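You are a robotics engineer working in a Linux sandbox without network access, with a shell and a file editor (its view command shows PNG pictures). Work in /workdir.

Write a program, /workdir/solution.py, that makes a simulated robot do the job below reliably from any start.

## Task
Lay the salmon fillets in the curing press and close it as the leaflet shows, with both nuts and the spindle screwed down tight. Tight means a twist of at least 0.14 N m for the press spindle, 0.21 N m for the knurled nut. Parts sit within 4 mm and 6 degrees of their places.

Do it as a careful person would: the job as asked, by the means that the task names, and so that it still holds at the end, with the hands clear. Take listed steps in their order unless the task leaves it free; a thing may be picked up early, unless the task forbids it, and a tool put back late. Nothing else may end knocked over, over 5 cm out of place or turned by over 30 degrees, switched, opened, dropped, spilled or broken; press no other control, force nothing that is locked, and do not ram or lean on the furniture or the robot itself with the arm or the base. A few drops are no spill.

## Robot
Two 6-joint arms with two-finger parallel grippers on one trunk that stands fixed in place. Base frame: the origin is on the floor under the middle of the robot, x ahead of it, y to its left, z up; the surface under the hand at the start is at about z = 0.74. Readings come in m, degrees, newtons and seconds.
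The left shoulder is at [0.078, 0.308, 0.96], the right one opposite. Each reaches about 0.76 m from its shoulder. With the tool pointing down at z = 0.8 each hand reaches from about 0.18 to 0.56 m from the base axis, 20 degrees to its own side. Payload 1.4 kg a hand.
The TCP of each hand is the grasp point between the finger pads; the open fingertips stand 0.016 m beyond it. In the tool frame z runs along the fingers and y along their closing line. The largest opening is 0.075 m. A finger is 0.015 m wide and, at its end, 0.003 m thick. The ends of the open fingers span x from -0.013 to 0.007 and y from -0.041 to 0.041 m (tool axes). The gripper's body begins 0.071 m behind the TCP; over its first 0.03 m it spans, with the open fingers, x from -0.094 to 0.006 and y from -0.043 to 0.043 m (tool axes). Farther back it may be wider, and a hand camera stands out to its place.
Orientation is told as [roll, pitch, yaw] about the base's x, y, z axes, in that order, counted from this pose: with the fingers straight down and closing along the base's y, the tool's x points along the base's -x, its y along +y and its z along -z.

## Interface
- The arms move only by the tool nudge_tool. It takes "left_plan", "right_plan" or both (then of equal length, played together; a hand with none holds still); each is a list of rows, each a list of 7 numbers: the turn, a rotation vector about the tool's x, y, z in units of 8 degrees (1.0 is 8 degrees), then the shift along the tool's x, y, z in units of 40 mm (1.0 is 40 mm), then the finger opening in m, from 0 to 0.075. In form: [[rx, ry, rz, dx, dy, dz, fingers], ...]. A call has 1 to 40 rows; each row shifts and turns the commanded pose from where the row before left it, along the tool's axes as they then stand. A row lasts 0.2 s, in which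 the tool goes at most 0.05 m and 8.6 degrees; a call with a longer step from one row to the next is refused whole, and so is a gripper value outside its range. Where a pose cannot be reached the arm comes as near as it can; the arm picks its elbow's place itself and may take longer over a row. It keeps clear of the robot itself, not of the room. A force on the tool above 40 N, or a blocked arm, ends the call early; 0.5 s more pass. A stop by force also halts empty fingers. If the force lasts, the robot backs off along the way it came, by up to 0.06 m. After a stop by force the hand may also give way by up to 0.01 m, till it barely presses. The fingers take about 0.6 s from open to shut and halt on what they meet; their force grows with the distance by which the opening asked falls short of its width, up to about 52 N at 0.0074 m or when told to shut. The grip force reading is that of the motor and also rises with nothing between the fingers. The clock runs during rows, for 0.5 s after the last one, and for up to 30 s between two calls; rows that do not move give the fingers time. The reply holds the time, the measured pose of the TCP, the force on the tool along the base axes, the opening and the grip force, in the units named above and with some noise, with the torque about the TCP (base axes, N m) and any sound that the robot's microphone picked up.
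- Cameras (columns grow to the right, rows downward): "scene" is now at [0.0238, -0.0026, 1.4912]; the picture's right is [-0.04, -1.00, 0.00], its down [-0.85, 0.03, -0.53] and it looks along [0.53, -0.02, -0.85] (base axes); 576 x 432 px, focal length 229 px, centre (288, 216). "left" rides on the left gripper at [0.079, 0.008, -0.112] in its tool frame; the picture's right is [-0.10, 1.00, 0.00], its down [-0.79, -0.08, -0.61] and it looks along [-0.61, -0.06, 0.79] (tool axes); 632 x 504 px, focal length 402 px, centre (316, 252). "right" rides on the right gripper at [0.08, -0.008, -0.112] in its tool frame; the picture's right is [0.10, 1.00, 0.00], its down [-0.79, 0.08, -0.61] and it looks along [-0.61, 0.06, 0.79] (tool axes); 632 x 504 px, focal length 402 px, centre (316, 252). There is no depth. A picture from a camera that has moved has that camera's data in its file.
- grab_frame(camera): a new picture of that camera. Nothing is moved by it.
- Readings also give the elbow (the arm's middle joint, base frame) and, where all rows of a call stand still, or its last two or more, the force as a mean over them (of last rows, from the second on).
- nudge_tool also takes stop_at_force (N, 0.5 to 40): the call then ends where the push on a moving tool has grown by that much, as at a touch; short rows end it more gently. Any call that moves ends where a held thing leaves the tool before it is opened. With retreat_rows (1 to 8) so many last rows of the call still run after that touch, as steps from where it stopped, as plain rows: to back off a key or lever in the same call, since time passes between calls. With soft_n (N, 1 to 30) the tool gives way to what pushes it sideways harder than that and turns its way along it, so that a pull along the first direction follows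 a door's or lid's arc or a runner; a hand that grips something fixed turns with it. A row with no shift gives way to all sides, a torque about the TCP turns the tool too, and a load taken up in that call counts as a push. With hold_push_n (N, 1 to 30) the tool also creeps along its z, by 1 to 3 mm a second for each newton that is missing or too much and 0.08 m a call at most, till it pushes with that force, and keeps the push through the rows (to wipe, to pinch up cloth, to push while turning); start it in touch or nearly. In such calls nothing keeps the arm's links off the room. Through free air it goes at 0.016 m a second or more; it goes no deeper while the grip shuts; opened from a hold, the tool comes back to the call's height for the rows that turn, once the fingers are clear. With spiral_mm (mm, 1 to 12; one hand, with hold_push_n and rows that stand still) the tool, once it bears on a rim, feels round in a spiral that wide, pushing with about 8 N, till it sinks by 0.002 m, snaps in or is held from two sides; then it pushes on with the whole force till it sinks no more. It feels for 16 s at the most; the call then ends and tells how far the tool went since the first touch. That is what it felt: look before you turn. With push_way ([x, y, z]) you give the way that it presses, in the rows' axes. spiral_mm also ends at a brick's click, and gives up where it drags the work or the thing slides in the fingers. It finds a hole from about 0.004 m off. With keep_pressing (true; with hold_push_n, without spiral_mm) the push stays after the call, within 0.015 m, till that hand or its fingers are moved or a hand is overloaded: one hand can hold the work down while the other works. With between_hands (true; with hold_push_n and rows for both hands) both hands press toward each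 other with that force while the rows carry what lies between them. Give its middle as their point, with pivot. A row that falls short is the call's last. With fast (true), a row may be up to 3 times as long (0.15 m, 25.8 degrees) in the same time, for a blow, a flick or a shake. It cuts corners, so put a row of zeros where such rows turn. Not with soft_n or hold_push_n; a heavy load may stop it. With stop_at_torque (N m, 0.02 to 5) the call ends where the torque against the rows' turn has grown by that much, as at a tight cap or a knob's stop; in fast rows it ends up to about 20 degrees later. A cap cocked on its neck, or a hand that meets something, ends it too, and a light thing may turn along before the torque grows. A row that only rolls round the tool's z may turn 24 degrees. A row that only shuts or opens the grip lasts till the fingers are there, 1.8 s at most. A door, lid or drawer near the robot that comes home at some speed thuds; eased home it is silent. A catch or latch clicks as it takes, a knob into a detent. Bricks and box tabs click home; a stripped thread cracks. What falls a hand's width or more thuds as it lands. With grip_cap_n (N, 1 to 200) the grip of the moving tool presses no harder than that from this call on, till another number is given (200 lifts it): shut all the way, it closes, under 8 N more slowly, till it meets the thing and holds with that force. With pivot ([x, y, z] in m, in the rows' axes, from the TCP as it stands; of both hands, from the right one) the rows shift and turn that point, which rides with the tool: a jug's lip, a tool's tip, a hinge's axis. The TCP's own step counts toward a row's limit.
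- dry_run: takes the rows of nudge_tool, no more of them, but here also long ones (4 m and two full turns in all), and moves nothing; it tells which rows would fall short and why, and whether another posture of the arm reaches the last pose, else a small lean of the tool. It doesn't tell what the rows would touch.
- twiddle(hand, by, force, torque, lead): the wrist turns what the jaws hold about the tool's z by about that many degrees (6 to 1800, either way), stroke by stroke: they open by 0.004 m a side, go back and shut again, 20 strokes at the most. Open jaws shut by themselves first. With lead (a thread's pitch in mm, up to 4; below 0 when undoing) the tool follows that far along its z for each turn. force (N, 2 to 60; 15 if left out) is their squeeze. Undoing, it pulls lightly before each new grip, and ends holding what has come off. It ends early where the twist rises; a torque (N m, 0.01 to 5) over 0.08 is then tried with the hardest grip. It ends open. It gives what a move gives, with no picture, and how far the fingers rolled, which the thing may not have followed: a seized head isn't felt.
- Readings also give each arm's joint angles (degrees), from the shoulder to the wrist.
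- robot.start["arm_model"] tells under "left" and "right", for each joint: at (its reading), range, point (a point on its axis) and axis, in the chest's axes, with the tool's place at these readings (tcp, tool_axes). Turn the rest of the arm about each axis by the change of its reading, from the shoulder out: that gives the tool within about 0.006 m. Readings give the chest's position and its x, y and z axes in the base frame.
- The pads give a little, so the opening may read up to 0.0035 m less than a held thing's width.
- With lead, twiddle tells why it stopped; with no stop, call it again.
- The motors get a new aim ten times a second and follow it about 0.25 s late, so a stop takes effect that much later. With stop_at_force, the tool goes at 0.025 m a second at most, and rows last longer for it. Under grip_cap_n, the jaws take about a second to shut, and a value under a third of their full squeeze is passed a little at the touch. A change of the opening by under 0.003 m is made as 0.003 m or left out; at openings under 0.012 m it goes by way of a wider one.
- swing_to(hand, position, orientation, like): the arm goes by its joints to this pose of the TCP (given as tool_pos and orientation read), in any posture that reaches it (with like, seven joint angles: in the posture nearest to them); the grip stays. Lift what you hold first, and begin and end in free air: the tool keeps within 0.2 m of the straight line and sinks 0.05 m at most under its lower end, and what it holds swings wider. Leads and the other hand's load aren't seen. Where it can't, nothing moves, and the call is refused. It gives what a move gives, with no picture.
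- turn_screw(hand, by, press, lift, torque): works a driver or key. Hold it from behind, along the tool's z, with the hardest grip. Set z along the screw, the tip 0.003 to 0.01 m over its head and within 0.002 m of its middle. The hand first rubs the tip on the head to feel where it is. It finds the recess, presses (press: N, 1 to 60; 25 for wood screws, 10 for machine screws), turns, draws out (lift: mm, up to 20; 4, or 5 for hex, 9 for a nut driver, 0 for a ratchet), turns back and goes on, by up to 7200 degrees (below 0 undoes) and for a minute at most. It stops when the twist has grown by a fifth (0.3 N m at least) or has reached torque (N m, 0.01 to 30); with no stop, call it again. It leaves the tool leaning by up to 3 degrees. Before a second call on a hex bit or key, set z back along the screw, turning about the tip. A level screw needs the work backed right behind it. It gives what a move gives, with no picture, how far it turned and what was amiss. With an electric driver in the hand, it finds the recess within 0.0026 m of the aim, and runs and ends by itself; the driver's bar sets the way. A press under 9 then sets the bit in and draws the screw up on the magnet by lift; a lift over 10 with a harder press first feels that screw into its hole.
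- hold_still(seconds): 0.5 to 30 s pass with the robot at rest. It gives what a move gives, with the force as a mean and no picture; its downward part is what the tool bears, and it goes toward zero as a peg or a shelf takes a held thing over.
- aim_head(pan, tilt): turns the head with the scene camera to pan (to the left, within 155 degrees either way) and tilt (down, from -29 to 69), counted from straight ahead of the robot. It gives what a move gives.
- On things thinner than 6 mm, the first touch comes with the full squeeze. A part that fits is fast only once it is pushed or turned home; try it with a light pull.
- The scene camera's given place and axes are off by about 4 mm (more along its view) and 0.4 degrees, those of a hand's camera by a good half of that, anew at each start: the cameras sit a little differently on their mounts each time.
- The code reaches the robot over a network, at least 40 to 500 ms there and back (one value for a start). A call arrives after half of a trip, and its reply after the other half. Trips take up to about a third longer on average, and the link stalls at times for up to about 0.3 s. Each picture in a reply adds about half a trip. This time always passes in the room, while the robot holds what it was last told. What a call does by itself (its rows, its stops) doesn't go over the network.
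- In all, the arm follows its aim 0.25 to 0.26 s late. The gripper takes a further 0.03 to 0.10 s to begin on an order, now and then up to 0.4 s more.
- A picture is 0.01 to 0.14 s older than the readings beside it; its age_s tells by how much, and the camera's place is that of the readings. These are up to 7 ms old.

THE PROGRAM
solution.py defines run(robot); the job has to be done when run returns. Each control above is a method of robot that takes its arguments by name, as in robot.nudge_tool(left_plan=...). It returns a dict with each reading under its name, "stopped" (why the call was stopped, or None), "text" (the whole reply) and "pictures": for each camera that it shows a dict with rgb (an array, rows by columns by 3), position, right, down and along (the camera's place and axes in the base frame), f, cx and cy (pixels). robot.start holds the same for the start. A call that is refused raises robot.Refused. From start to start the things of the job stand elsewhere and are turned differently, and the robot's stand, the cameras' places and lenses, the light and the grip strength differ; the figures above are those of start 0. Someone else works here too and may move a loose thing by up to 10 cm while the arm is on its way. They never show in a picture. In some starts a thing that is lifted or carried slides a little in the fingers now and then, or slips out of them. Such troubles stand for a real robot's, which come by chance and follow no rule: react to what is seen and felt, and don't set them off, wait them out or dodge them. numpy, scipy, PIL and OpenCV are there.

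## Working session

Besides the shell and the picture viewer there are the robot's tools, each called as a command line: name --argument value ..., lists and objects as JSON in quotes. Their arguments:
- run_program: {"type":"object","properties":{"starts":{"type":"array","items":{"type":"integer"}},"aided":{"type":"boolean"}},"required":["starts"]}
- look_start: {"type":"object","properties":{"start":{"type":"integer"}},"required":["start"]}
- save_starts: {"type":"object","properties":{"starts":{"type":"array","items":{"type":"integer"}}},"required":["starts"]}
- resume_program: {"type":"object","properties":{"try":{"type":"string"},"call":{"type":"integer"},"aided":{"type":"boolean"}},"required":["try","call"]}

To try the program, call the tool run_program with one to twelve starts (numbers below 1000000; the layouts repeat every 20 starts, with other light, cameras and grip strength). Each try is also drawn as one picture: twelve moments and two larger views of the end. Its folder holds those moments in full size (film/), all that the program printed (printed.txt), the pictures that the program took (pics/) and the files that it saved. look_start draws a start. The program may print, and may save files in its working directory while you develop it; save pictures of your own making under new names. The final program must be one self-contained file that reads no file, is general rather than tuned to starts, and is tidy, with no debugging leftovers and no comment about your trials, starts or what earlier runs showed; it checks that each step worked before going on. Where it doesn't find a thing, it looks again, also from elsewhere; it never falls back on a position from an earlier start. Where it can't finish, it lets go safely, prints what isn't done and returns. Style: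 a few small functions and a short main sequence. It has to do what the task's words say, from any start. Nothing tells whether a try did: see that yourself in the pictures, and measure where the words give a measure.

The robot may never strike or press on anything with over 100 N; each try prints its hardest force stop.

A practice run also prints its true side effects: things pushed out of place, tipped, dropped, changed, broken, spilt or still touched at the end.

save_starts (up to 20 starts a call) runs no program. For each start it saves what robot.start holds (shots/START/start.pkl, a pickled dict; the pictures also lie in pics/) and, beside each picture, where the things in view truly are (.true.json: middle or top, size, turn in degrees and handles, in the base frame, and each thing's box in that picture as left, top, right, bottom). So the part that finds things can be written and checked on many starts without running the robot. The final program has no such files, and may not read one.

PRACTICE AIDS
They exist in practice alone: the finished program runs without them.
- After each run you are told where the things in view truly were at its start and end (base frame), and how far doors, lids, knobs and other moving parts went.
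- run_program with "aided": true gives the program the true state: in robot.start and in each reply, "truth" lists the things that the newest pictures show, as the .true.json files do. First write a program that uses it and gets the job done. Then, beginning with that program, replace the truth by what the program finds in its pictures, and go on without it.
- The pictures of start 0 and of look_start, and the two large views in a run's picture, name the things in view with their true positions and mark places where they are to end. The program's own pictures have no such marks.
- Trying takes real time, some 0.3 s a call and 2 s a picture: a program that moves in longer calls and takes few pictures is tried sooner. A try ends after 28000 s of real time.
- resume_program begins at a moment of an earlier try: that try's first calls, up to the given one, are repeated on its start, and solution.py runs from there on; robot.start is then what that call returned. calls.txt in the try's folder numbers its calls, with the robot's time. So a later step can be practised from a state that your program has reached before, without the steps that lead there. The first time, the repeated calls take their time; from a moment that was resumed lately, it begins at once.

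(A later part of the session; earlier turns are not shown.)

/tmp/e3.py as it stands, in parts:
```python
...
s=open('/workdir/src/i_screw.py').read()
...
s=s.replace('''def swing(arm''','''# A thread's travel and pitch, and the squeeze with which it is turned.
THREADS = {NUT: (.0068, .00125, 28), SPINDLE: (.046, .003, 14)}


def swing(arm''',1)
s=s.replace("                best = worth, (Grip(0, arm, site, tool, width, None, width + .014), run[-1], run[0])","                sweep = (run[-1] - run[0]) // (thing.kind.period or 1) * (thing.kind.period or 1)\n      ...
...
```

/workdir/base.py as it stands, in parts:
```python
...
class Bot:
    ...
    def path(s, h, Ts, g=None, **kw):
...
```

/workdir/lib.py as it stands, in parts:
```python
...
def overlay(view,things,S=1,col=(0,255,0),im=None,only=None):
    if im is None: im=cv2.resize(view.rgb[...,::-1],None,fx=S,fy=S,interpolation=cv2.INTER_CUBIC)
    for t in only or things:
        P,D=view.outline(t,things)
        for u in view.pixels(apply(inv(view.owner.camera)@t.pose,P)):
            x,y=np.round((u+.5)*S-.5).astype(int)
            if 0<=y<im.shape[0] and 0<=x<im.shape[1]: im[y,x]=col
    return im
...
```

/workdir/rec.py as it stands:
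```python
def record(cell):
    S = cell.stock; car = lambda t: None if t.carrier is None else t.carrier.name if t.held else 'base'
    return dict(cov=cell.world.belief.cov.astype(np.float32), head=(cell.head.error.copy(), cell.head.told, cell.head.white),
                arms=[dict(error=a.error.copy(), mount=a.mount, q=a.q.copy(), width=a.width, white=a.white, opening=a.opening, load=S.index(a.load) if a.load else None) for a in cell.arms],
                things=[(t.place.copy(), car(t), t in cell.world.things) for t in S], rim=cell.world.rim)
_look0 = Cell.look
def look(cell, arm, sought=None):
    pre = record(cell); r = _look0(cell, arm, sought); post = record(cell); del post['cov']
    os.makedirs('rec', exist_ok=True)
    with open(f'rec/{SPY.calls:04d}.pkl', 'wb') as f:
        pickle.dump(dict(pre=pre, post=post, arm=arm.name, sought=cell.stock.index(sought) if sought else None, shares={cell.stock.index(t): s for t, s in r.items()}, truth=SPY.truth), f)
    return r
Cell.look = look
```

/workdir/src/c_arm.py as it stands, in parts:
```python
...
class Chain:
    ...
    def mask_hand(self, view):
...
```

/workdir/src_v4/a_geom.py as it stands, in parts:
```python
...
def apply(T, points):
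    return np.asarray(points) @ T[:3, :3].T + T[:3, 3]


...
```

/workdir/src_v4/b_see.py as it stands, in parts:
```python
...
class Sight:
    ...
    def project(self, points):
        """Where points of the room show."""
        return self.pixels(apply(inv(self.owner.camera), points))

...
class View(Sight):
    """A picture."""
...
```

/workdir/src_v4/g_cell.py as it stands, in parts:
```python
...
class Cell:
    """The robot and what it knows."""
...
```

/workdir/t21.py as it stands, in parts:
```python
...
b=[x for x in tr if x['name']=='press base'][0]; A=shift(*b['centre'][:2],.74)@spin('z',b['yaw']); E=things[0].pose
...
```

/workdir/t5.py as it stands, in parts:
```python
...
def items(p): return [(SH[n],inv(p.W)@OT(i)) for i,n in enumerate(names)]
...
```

```bash
cd /workdir && (for s in 3 0 ; do python3 rp.py runs/024_start$s; done > /tmp/rp1.txt 2>&1 &) ; (for s in 1 5 2; do python3 rp.py runs/024_start$s; done > /tmp/rp2.txt 2>&1 &) ; cat > lk.py <<'E'
"""loads a recorded look into a cell of the current source"""
from lib import *
class _R:
    def __init__(s): s.start = pickle.load(open('/workdir/shots/0/start.pkl', 'rb'))
_CELL = Cell(_R()); _C = {}
def picfile(run, call):
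    if run not in _C:
        calls = [int(l.split()[0]) for l in open(run + '/calls_full.txt') if l[0].isdigit() and l.split()[1] == 'grab_frame']
        fs = sorted(glob.glob(run + '/pics/*.png'), key=lambda f: int(os.path.basename(f).split('_')[0]))
        _C[run] = dict(zip(calls[::-1], fs[::-1]))
    return _C[run][call]
def rundir(r, s): return f'/workdir/runs/{r:03d}_start{s}'
def looks(r, s): return sorted(int(os.path.basename(f)[:4]) for f in glob.glob(rundir(r, s) + '/rec/*.pkl'))
def recd(r, s, call): return pickle.load(open(f'{rundir(r, s)}/rec/{call:04d}.pkl', 'rb'))
def load(r, s, call, when='pre', view=True):
    R = recd(r, s, call); st = R[when]; cell = _CELL; w = cell.world
    w.belief.cov = R['pre']['cov'].astype(float); cell.head.error, cell.head.told, cell.head.white = st['head']; w.rim = st['rim']
    for a, d in zip(cell.arms, st['arms']):
        a.__dict__.update(d); a.error = a.error.copy(); a.load = None if d['load'] is None else cell.stock[d['load']]
    car = {None: None, 'left': cell.arms[0], 'right': cell.arms[1], 'base': cell.base}
    for t, (p, c, _) in zip(cell.stock, st['things']): t.place, t.carrier = p.copy(), car[c]
    w.things = [t for t, x in zip(cell.stock, st['things']) if x[2]]
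    arm = car[R['arm']]
    if not view: return cell, arm, None, R
    f = picfile(rundir(r, s), call)
    v = View(dict({k: np.array(v) if isinstance(v, list) else v for k, v in json.load(open(f[:-3] + 'json')).items()}, rgb=cv2.imread(f)[..., ::-1].copy()), arm)
    arm.mask_hand(v); arm.other.mask_hand(v)
    return cell, arm, v, R
def crop(v, things, t, S=4, pad=25, dots=True):
    im = overlay(v, things, S, only=[t]) if dots else cv2.resize(v.rgb[..., ::-1], None, fx=S, fy=S, interpolation=cv2.INTER_CUBIC)
    u = v.project(apply(t.pose, t.kind.skin)); a = np.clip(u.min(0) - pad, 0, [632, 504]).astype(int) * S; b = np.clip(u.max(0) + pad, 0, [632, 504]).astype(int) * S
    return im[a[1]:b[1], a[0]:b[0]]
E
cat t21.py | sed -n 1,90p; cat mont.py
```

```text
from lib import *
V,TH=pickle.load(open('runs/017_start0/views.pkl','rb'))
G=dict(bl=280,bw=150,b0=3.6,b1=24,br=2.4,pd=17.9,p1=128.4,sd=7.7,gd=6.5,g1=28,gx=60,gy=64.6,gX=97.6,sx=118,
 dl=184,dw=118,dr=11,d1=36,il=179,iw=113,ir=8.5,el=183,ew=117,e0=1,
 rl=172,rw=106,r1=8.3,sl=5,sw=79,tx=84.2,tw=32,tt=3,t1=58,
 al=69.5,aw=22,a0=0,a1=18,ar=7.5, fl=94,fw=47,f0=0,f1=25,fr=2,
 ld=42,l0=0,l1=9.8,cd=40.5,c0=0,c1=9.8,pl=156,pw=104,q0=0,q1=7,od=27.5,o1=26,kd=37.2,k0=0,k1=14.5,
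 ml=272,mw=38,m0=0,m1=20,mr=1,mh=12,mH=8.5,Cd=28,C0=0,C1=9,Ch=8.3,nd=30,n0=4.5,n1=16,nh=8,
 Sd=45,S0=61,S1=74,hd=20,h0=52,td=11.6,Bl=60,B0=0,B1=34,Br=1,Bh=13,Ol=260,Ow=126,O1=8,Or=2,Oz=0)
known=dict(bl=.15,bw=.15,dl=.2,dw=.2,d1=.2,rl=.2,rw=.2,t1=.2,pl=.2,pw=.2,o1=.2,ml=.2,mw=.2,m1=.2,C1=.2,n1=.15,l1=.3,c1=.3,b1=.3,sx=.3)
def model(g):
    globals().update({'_'+k:v for k,v in g.items()})
    return {BASE:[slab(_bl,_bw,_b0,_b1,'stbvr',_br),*(drum(_pd,_b1,_p1,'stbv',s*_sx) for s in ENDS),*(drum(_sd,_p1,163,'sv',s*_sx) for s in ENDS),*(drum(_gd,_b1,_g1,'sbv',s*x,y) for s in ENDS for x,y in((_gX,0),(_gx,_gy),(_gx,-_gy)))],
    DISH:[slab(_dl,_dw,2,_d1,'tv',_dr),slab(_il,_iw,0,_d1,'h',_ir),slab(_el,_ew,_e0,3,'b',_dr)],
    RACK:[slab(_rl,_rw,0,_r1,'st'),*(slab(_sl,_sw,0,_r1,'h',x=16*i) for i in range(-4,5)),*(slab(_tt,_tw,_r1,_t1,'stv',x=s*_tx) for s in ENDS)],
    SACHET:[slab(_al,_aw,_a0,_a1,'stbvor',_ar)],FILLET:[slab(_fl,_fw,_f0,_f1,FM,_fr)],LEMON:[drum(_ld,_l0,_l1,'stbv')],CUCUMBER:[drum(_cd,_c0,_c1,'stbv')],
    PLATE:[slab(_pl,_pw,_q0,_q1,'stbv'),drum(_od,_q1,_o1,'stbv')],CAP:[drum(_kd,_k0,_k1,'stbv')],
    BEAM:[slab(_ml,_mw,_m0,_m1,'stbvr',_mr),drum(_mh,0,_m1,'h'),*(drum(_mH,0,_m1,'h',s*_sx) for s in ENDS)],
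    COLLAR:[drum(_Cd,_C0,_C1,'stbv'),drum(_Ch,0,_C1,'h')],NUT:[drum(_nd,_n0,_n1,'stbv'),drum(_nh,0,_n1,'h')],
    SPINDLE:[drum(_Sd,_S0,_S1,'stbvok'),drum(_hd,_h0,61,'sbvo'),drum(_td,0,_h0,'sbvo')],BLOCK:[slab(_Bl,_Bl,_B0,_B1,'stbvr',_Br),drum(_Bh,0,_B1,'h')],
    BOARD:[slab(_Ol,_Ow,_Oz,_O1,'stbvr',_Or)]}
FM=sys.argv[1] if len(sys.argv)>1 else 'stbvor'
def rows(p): return np.array([r for piece in p for r in edges_of(*piece)])
things=[Thing(KINDS[n],T) for n,T in TH]
tr=truth(V)
for t in things:
    if t.kind is NUT and t.place[2,3]>.75: t.place=shift(.3575,-.059,.74)
    if t.kind not in (SPINDLE,LEAFLET): t.place=level(t.place,{DISH:.764,RACK:t.place[2,3],SACHET:t.place[2,3],FILLET:.748}.get(t.kind,.74))
class Own:
    def take_place(s,t): pass
views=[]
for v in V:
    o=Own(); o.camera=v['camera']; w=View(dict(rgb=v['rgb'],f=v['f'],cx=v['centre'][0]+.5,cy=v['centre'][1]+.5,right=[1,0,0],down=[0,1,0],along=[0,0,1],position=[0,0,0]),o); w.free=v['free']; views.append(w)
def outl(view,thing,R,k=None):
    pose=thing.pose; C=inv(view.owner.camera)@pose
    points,along,n1,n2=(R[:,i:i+3] for i in (0,3,6,9)); rays=inv(C)[:3,3]-points
    first,second=(rays*n1).sum(1)>0,(rays*n2).sum(1)>0
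    out=np.where((first==second)[:,None],n1+n2,np.cross(along,rays)); out*=(np.sign((out*(n1+n2)).sum(1))/(norm(out,axis=1)+1e-9))[:,None]
    points=points+out*R[:,13:]
    if k is not None: return points[k]
    k=np.flatnonzero(np.where(R[:,12]>0,first!=second,first|second))
    cells=np.round(view.pixels(apply(C,points[k]))/2.5).astype(int)@[1,9999]; k=k[np.unique(cells,return_index=True)[1]]
    if thing.kind is SPINDLE: k=k[~thing.kind.hides(inv(C)[:3,3],(points+.0025*out-rays)[k])]
    k=k[view.visible(apply(pose,points[k]),[t for t in things if t is not thing or (not R[0,12] and t.kind is not FILLET)])]
    return k,points[k],along[k]
keys=list(G); g0=np.array([G[k] for k in keys],float); ng=len(keys); nt=len(things); N=ng+6*nt+6*len(views)
for it,reach in enumerate((6,5,5,4,4,3,3,3,2,2,2)):
    M=model(G); R={k:rows(p) for k,p in M.items()}; dR={}
    for k,p in M.items():
        if k is not DISH: k.solids=np.array([s for s,m in p if 's' in m]); k.faces=[faces_of(s) for s in k.solids]
    for j,key in enumerate(keys):
        for e in (.003,-.003):
            M2=model({**G,key:G[key]+e}); ok=True
            for k in M:
                if any((a[0]!=b[0]).any() for a,b in zip(M[k],M2[k])):
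                    r2=rows(M2[k])
                    if r2.shape==R[k].shape: dR.setdefault(k,{})[j]=(r2,e)
                    else: ok=False
            if ok: break
    H=np.zeros((N,N)); b=np.zeros(N); res={}
    for vi,view in enumerate(views):
        for ti,t in enumerate(things):
            if t.kind not in R or norm(t.pose[:3,3]-view.owner.camera[:3,3])>.5: continue
            k,P,D=outl(view,t,R[t.kind])
            if len(k)<8: continue
            C=inv(view.owner.camera)@t.pose; u,n,J=view.trace(P,D,C); d,c=view.edges(u,n,reach)
            w=np.minimum(c/.06,1)**2/(1+(d/(.4*reach))**2)**2*.3
            cols=[J,-J@adjoint(inv(C))]; idx=[*(ng+6*ti+np.arange(6)),*(ng+6*nt+6*vi+np.arange(6))]
            for j,(r2,e) in dR[t.kind].items(): cols.append((((outl(view,t,r2,k)-P)/e)*J[:,:3]).sum(1)[:,None]); idx.append(j)
            J=np.hstack(cols); H[np.ix_(idx,idx)]+=J.T@(J*w[:,None]); b[idx]+=J.T@(w*d)
            res.setdefault(t.kind.name,[]).extend((d/norm(J[:,:3],axis=1)*1000)[c>.03])
    free=it>=2
    pr=[1/known.get(k,2)**2 if free else 1e6 for k in keys]
    for t in things: pr+=list(1/spread((9,9,9 if t.kind in (SPINDLE,RACK,SACHET) else .01),(9,9,9) if t.kind is SPINDLE else (.001,.001,9))**2*[1,1,1,1,1,1]*np.where(np.arange(6)==2,1 if t.kind in (SPINDLE,RACK,SACHET) else 1e4,1))
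    pr=np.r_[pr,np.tile(1/spread(5,1)**2,len(views))]
    x=np.r_[[G[k] for k in keys]-g0,np.zeros(N-ng)]
    dx=solve(H+np.diag(pr),b-pr*x)
    for j,k in enumerate(keys): G[k]+=dx[j]
    for ti,t in enumerate(things): t.place=t.place@twist(dx[ng+6*ti:][:6])
    for vi,v in enumerate(views): v.owner.camera=v.owner.camera@twist(dx[ng+6*nt+6*vi:][:6])
print({k:round(float(v),1) for k,v in G.items()})
print({k[-6:]:round(float(np.median(np.abs(v))),2) for k,v in res.items()})
b=[x for x in tr if x['name']=='press base'][0]; A=shift(*b['centre'][:2],.74)@spin('z',b['yaw']); E=things[0].pose
if A[:3,0]@E[:3,0]<0: A=A@spin('z',180)
for t in things:
    c=apply(A@inv(E)@t.pose,[0,0,t.kind.height/2]); d=[c-x['centre'] for x in tr if x['name']==t.kind.name]
    if d: print(t.kind.name[-6:],(min(d,key=norm)*1000).round(1),round(t.pose[2,3]*1000-740,1),end='; ')
for k,p in model(G).items(): k.edges=rows(p)
ims=[cv2.rotate(overlay(views[i],things,2)[:640],cv2.ROTATE_180)[y:y+360,x:x+620] for i,x,y in ((34,400,150),(35,450,150),(39,350,150),(43,350,200),(29,300,150),(17,0,250))]
mont(ims,cols=3)
import sys,cv2,numpy as np,os
def mont(fs,out='pics/a.png',cols=3,scale=1.,crop=None,label=True):
    ims=[]
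    for f in fs:
        im=cv2.imread(f) if isinstance(f,str) else f
        if crop: im=im[crop[1]:crop[3],crop[0]:crop[2]]
        im=cv2.resize(im,None,fx=scale,fy=scale,interpolation=cv2.INTER_CUBIC if scale>1 else cv2.INTER_AREA)
        if label and isinstance(f,str): cv2.putText(im,os.path.basename(f)[:-4],(4,14),0,.45,(0,255,255),1)
        ims.append(im)
    h=max(i.shape[0] for i in ims);w=max(i.shape[1] for i in ims)
    W=np.zeros((h*((len(ims)+cols-1)//cols),w*min(cols,len(ims)),3),np.uint8)
    for k,i in enumerate(ims): W[h*(k//cols):h*(k//cols)+i.shape[0],w*(k%cols):w*(k%cols)+i.shape[1]]=i
    cv2.imwrite('/workdir/'+out,W)
if __name__=='__main__':
    mont(sys.argv[3:],cols=int(sys.argv[1]),scale=float(sys.argv[2]))
```

```bash
cd /workdir && awk -F'[][ ]+' '$2>=280 && $2<=345' runs/024_start2/log.txt | cut -c1-160 | sed 's/ | low.*//' | head -40; awk -F'[][ ]+' '$2>=620 && $2<=714' runs/024_start2/log.txt | cut -c1-160 | sed 's/ | low.*//' | head -44
```

```text
[281  568.8] look r 0.5s w75.1 cucumb 0.93 err[ 0. -1.  0.] tilt 0/0 off [-1.8  0.5  0.2] turn 0.2 lean 0.2
[281  568.8] SEATED cucumb [-1.8  0.5  0.2] turn 0.2 lean 0.2
[282  571.2] SNAP 3 cucumber slice
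[282  571.2] view r lemon dist 0.22 az 176 el 66 2s
[286  579.8] look r 0.3s w75.1 lemon 0.85 err[-0. -1.  0.] tilt 0/0
[286  579.8] TAKE lemon [ 418.2 -322.4  748.5] right  cost 0.6 tilt 10 swing 0 open 55 at [0. 0. 6.]
[288  583.2] look r 0.3s w54.0 lemon 0.88 err[-0. -1.  0.] tilt 0/0
[289  585.7] trim [-1.9 -2.7  0.4]3.4 -> [ 1.2 -1.3  0. ]1.8 1 calls
[291  588.2] look r 0.2s w54.0 lemon 0.90 err[-0. -1.  0.] tilt 0/0
[295  595.7] trim [-3.8 -0.7 -2.2]4.0 -> [-0.1 -1.1  0.5]1.1 4 calls
[298  601.4] look r 0.3s w36.2 lemon 0.70 err[ 5. -2. -6.] tilt 5/0 inhand [-2.5  0.1 25.2]
[302  609.2] look r 0.6s w36.2 lemon 0.76 err[ 6. -0. -9.] tilt 3/6 inhand [-3.7  0.5 27.6] off [ 0.8 -4.  24.4] turn 0.1 lean 3.3
[302  609.2] view l lemon dist 0.35 az 102 el 21 1s
[304  616.6] look r 0.6s w36.2 lemon 0.72 err[  6.  -0. -10.] tilt 4/6 inhand [-3.9  0.6 28.2] off [ 0.9 -4.2 23.6] turn 0.1 lean 4.0
[305  616.6] look l 0.4s w75.1 lemon 0.42 err[  6.  -0. -10.] tilt 4/6 inhand [-3.9  0.6 28.2] off [ 0.9 -4.2 23.6] turn 0.1 lean 4.0
[306  620.5] trim [-4.2 -0.5  6.4]5.8 -> [ 1.  -0.1  2.3]2.0 1 calls
[307  620.5] look r 0.7s w36.2 lemon 0.72 err[  7.   0. -10.] tilt 4/6 inhand [-4.1  0.6 28.5] off [-1.3  0.8 27.5] turn 0.2 lean 4.2
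[308  620.5] look l 0.4s w75.1 lemon 0.36 err[  7.   0. -10.] tilt 4/6 inhand [-4.1  0.6 28.5] off [-1.3  0.9 27.5] turn 0.2 lean 4.2
[308  620.5] PRINT lemon slice: the lemon slice has shifted in the hand
[308  620.5] SPOT [335.  -52.4 740. ] 57 4s
[312  636.8] look r 0.3s w36.2 lemon 0.87 err[  4.   6. -15.] tilt 22/10 inhand [-7.9  0.9 33.4]
[312  636.8] PRINT lemon slice: the right arm cannot reach that far
[312  636.8] SPOT [361. -29. 740.] 142 8s
[316  651.8] look r 0.3s w36.2 lemon 0.98 err[ -1.   1. -17.] tilt 1/31 inhand [-8.   0.7 33.4]
[320  660.1] view r lemon dist 0.22 az -78 el 66 2s
[322  664.3] look r 0.4s w75.1 lemon 0.51 err[-1.  7. -0.] tilt 0/0
[322  664.3] TAKE lemon [357.3 -33.4 740. ] right  cost 0.8 tilt 10 swing -0 open 55 at [0. 0. 6.]
[324  669.4] look r 0.3s w54.0 lemon 0.63 err[ 2.  1. -0.] tilt 0/0
[326  673.7] trim [ 2.7 -6.4  0. ]7.4 -> [-0.7  0.5 -0.7]1.0 2 calls
[328  676.2] look r 0.3s w54.0 lemon 0.51 err[ 2.  1. -0.] tilt 0/0
[330  680.4] trim [ 0.3  1.9 -1.3]2.1 -> [ 0.8  1.3 -1.1]1.7 2 calls
[333  685.4] look r 0.2s w39.7 lemon 0.82 err[ 2.  1. -2.] tilt 5/0 inhand [ 1.2 -0.  21.2]
[336  690.0] look r 0.4s w39.7 lemon 0.95 err[ 2.  1. -2.] tilt 1/5 inhand [ 1.4  0.  21.1] off [-1.8  2.8 31.8] turn -0.1 lean 0.6
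[336  690.0] view l lemon dist 0.35 az 102 el 21 1s
[338  697.0] look r 0.3s w39.7 lemon 0.93 err[ 2.  0. -2.] tilt 1/5 inhand [ 1.5  0.  21. ] off [-2.1  2.9 31.7] turn -0.1 lean 0.8
[339  697.0] look l 0.4s w75.1 lemon 0.62 err[ 1.  0. -2.] tilt 1/5 inhand [ 1.9 -0.  20.2] off [-2.3  3.6 32.5] turn -0.2 lean 1.3
[340  700.6] trim [ 3.8  1.9 -2.5]4.5 -> [ 1.5 -0.6 -0.7]1.7 1 calls
[342  703.1] look r 0.4s w39.7 lemon 0.95 err[ 1.  0. -2.] tilt 0/6 inhand [ 1.9 -0.  20.3] off [ 2.1 -2.4  6.4] turn -0.2 lean 0.5
[343  703.1] look l 0.4s w75.1 lemon 0.90 err[ 1. -0. -3.] tilt 5/6 inhand [ 3.   0.1 21.1] off [ 2.  -1.5  5.3] turn -0.4 lean 4.8
[345  708.5] trim [-1.7 -1.8  0.7]2.7 -> [ 0.2 -0.9  1.6]1.8 2 calls
[620 1258.5] look l 0.3s w75.1 beam 0.97 err[ 0. -1. -0.] tilt 0/0 off [-0.9  0.5 -0.3] turn -0.1 lean 0.1
[623 1266.6] view r beam dist 0.28 az -118 el 22 3s
[625 1271.7] look r 0.5s w74.8 beam 0.93 err[ 1. -1. -0.] tilt 0/0 off [-0.9  0.3 -0.3] turn -0.0 lean 0.1
[625 1271.7] SEATED beam [-0.9  0.3 -0.3] turn -0.0 lean 0.1
[626 1274.1] SNAP 6 press beam
[626 1274.1] SEATED beam [-0.9  0.3 -0.3] turn -0.0 lean 0.1
[627 1279.1] view l collar dist 0.22 az 166 el 48 2s
[629 1285.7] look l 0.2s w75.1 collar 0.97 err[-10.  -5.   0.] tilt 0/0
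[629 1285.7] PRINT collar: the collar has moved
[629 1285.7] view l collar dist 0.22 az 163 el 48 2s
[631 1291.0] look l 0.1s w75.1 collar 0.93 err[-8. -5.  0.] tilt 0/0
[631 1291.0] TAKE collar [612.6 160.2 739.8] left  cost 1.4 tilt 45 swing 0 open 41 at [0.  0.  5.2]
[633 1295.1] look l 0.2s w41.0 collar 0.91 err[ 1. -0.  0.] tilt 0/0
[633 1295.1] PRINT collar: the collar has moved
[633 1295.1] view l collar dist 0.22 az 169 el 48 2s
[635 1300.9] look l 0.2s w75.1 collar 0.98 err[-7. -2.  0.] tilt 0/0
[635 1300.9] TAKE collar [614.1 163.9 739.8] left  cost 1.1 tilt 45 swing 0 open 50 at [0.  0.  5.2]
[637 1304.9] look l 0.2s w50.0 collar 0.94 err[0. 1. 0.] tilt 0/0
[638 1307.3] trim [ 7.1  4.9 -3.2]9.0 -> [-1.1  0.2 -2.5]1.8 1 calls
[640 1309.9] look l 0.2s w50.0 collar 0.66 err[0. 1. 0.] tilt 0/0
[641 1312.4] trim [-2.5  0.1 -1.8]2.7 -> [ 0.4  1.1 -0.2]1.2 1 calls
[644 1316.2] look l 0.2s w25.9 collar 0.86 err[-5.  1. -1.] tilt 12/0 inhand [12.7 -0.  13.1]
[647 1322.5] look l 0.2s w25.9 collar 0.76 err[-3.  4. -0.] tilt 11/12 inhand [11.3  0.  11.5] off [-0.5  4.2 34. ] turn -0.1 lean 10.6
[647 1322.5] view r collar dist 0.35 az -155 el 30 1s
[649 1327.5] look l 0.3s w25.9 collar 0.78 err[-3.  4. -0.] tilt 11/12 inhand [11.4  0.1 11.1] off [-0.2  4.5 34.3] turn -0.1 lean 10.7
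[650 1327.5] look r 0.4s w74.8 collar 0.71 err[ 0. -0. -0.] tilt 12/12 inhand [ 8.5 -0.1 15.7] off [-4.4  0.6 34.3] turn -0.0 lean 11.6
[651 1331.0] trim [ 1.   4.3 -3.3]5.6 -> [-1.2  0.6 -2.1]3.1 1 calls
[652 1331.0] look l 0.3s w25.9 collar 0.81 err[-5.  6.  0.] tilt 10/12 inhand [12.3 -0.3  9.5] off [ 4.5  4.3 32.8] turn 0.2 lean 10.4
[653 1331.0] look r 0.3s w74.8 collar 0.73 err[-0. -0. -0.] tilt 12/12 inhand [ 8.3 -0.7 16.1] off [-1.1 -0.5 32.4] turn 0.1 lean 11.7
[655 1334.6] look l 0.4s w25.9 collar 0.72 err[-13.  -2.  -1.] tilt 11/1 inhand [11.9 -0.9 15.1] off [ 1.7 -0.4 21. ] turn -0.4 lean 11.5
[656 1334.6] look r 0.3s w74.8 collar 0.83 err[-16.   3.  -0.] tilt 12/1 inhand [15.1 -0.9  9.8] off [ 6.5  2.9 22.4] turn -0.2 lean 11.9
[657 1338.4] trim [ 2.4 -6.7 -1.4]7.7 -> [1.2 0.5 0.8]1.4 1 calls
[658 1338.4] look l 0.3s w25.1 collar 0.57 err[-7.  6. -2.] tilt 2/5 inhand [14.4 -1.   9.1] off [ 0.1  1.7 20.6] turn -0.1 lean 1.7
[659 1338.4] look r 0.3s w74.8 collar 0.46 err[-7.  6. -2.] tilt 2/5 inhand [14.4 -1.   9. ] off [ 0.3  1.6 20.6] turn -0.1 lean 1.7
[661 1343.5] trim [ 1.6 -0.4  0.4]1.8 -> [-0.4  0.7 -1.8]1.4 2 calls
[662 1346.6] creep [ -0.4   0.7 -12.8] went [ 1.1 -1.  -9.5] F [0.8 0.5 0.7] -> [-3.2  4.1  1.1]
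[663 1346.6] look l 0.2s w25.1 collar 0.54 err[-7.  7. -2.] tilt 1/5 inhand [14.4 -1.   9.1] off [-1.2 -0.3 15.7] turn -0.0 lean 1.5
[664 1346.6] look r 0.3s w74.8 collar 0.57 err[-7.  7. -2.] tilt 2/5 inhand [14.4 -1.   9. ] off [-1.2 -0.3 15.7] turn 0.1 lean 1.5
[666 1350.1] look l 0.2s w24.8 collar 0.51 err[-8.  7. -1.] tilt 1/6 inhand [14.4 -1.   9.1] off [-0.2  1.9 18.1] turn -0.2 lean 0.6
[667 1350.1] look r 0.3s w74.8 collar 0.67 err[-8.  7. -1.] tilt 1/6 inhand [14.3 -1.   9.1] off [-0.2  1.7 18.2] turn -0.2 lean 0.9
[668 1353.4] trim [1.8 0.  2.8]2.4 -> [-0.5 -0.6  0. ]0.8 1 calls
[669 1356.3] creep [ -0.5  -0.6 -11. ] went [-0.  -2.2 -6.9] F [-0.8  0.8 -2.9] -> [-5.3  5.4 -0.1]
[670 1356.3] look l 0.2s w24.8 collar 0.52 err[-7.  8. -1.] tilt 0/7 inhand [14.3 -1.   9.1] off [-0.6 -2.2 16. ] turn 0.1 lean 0.4
[671 1356.3] look r 0.2s w74.8 collar 0.50 err[-7.  8. -1.] tilt 0/7 inhand [14.3 -1.   9.1] off [-0.7 -2.2 16. ] turn 0.0 lean 0.4
```

```bash
cd /workdir && ls && wc -l src/* && cat build.sh && cat /tmp/rp1.txt /tmp/rp2.txt | tail -20; ps aux | grep python | head
```

```text
base.py
build.sh
calib.pkl
dev.py
dims.py
ed.py
finger.pkl
kin.py
lib.py
lk.py
m.sh
main0.py
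mock.py
mont.py
mount.pkl
o1.txt
o2.txt
pics
rec.py
rp.py
runs
shots
solution.py
src
src_v1
src_v2
src_v3
src_v4
start0
surv.pkl
t1.py
t10.py
t11.py
t12.py
t13.py
t14.py
t15.py
t16.py
t17.py
t18.py
t19.py
t2.py
t20.py
t21.py
t22.py
t23.py
t24.py
t26.py
t27.py
t28.py
t29.py
t3.py
t30.py
t4.py
t5.py
t6.py
t7.py
t8.py
t9.py
tr.py
vis.py
x1.py
x10.py
x2.py
x3.py
x4.py
x5.py
x6.py
x7.py
x8.py
x9.py
  236 src/a_geom.py
  248 src/b_see.py
  131 src/c_arm.py
  201 src/d_world.py
  144 src/e_move.py
  332 src/f_plan.py
  141 src/g_cell.py
  191 src/h_skill.py
   93 src/i_screw.py
   70 src/m_main.py
 1787 total
#!/bin/bash
# build.sh [experiment.py]: dev build; with "final" the plain program
cd /workdir
if [ "$1" = final ]; then cat src/*.py > solution.py; else (echo "import os; os.environ['OMP_NUM_THREADS']=os.environ['OPENBLAS_NUM_THREADS']='1'"; cat src/*.py dev.py $1) > solution.py; fi
python3 -c "import ast;ast.parse(open('solution.py').read())" && wc -l solution.py
agent     8264  0.0  0.0   4320  2696 ?        S    11:16   0:00 grep python
```

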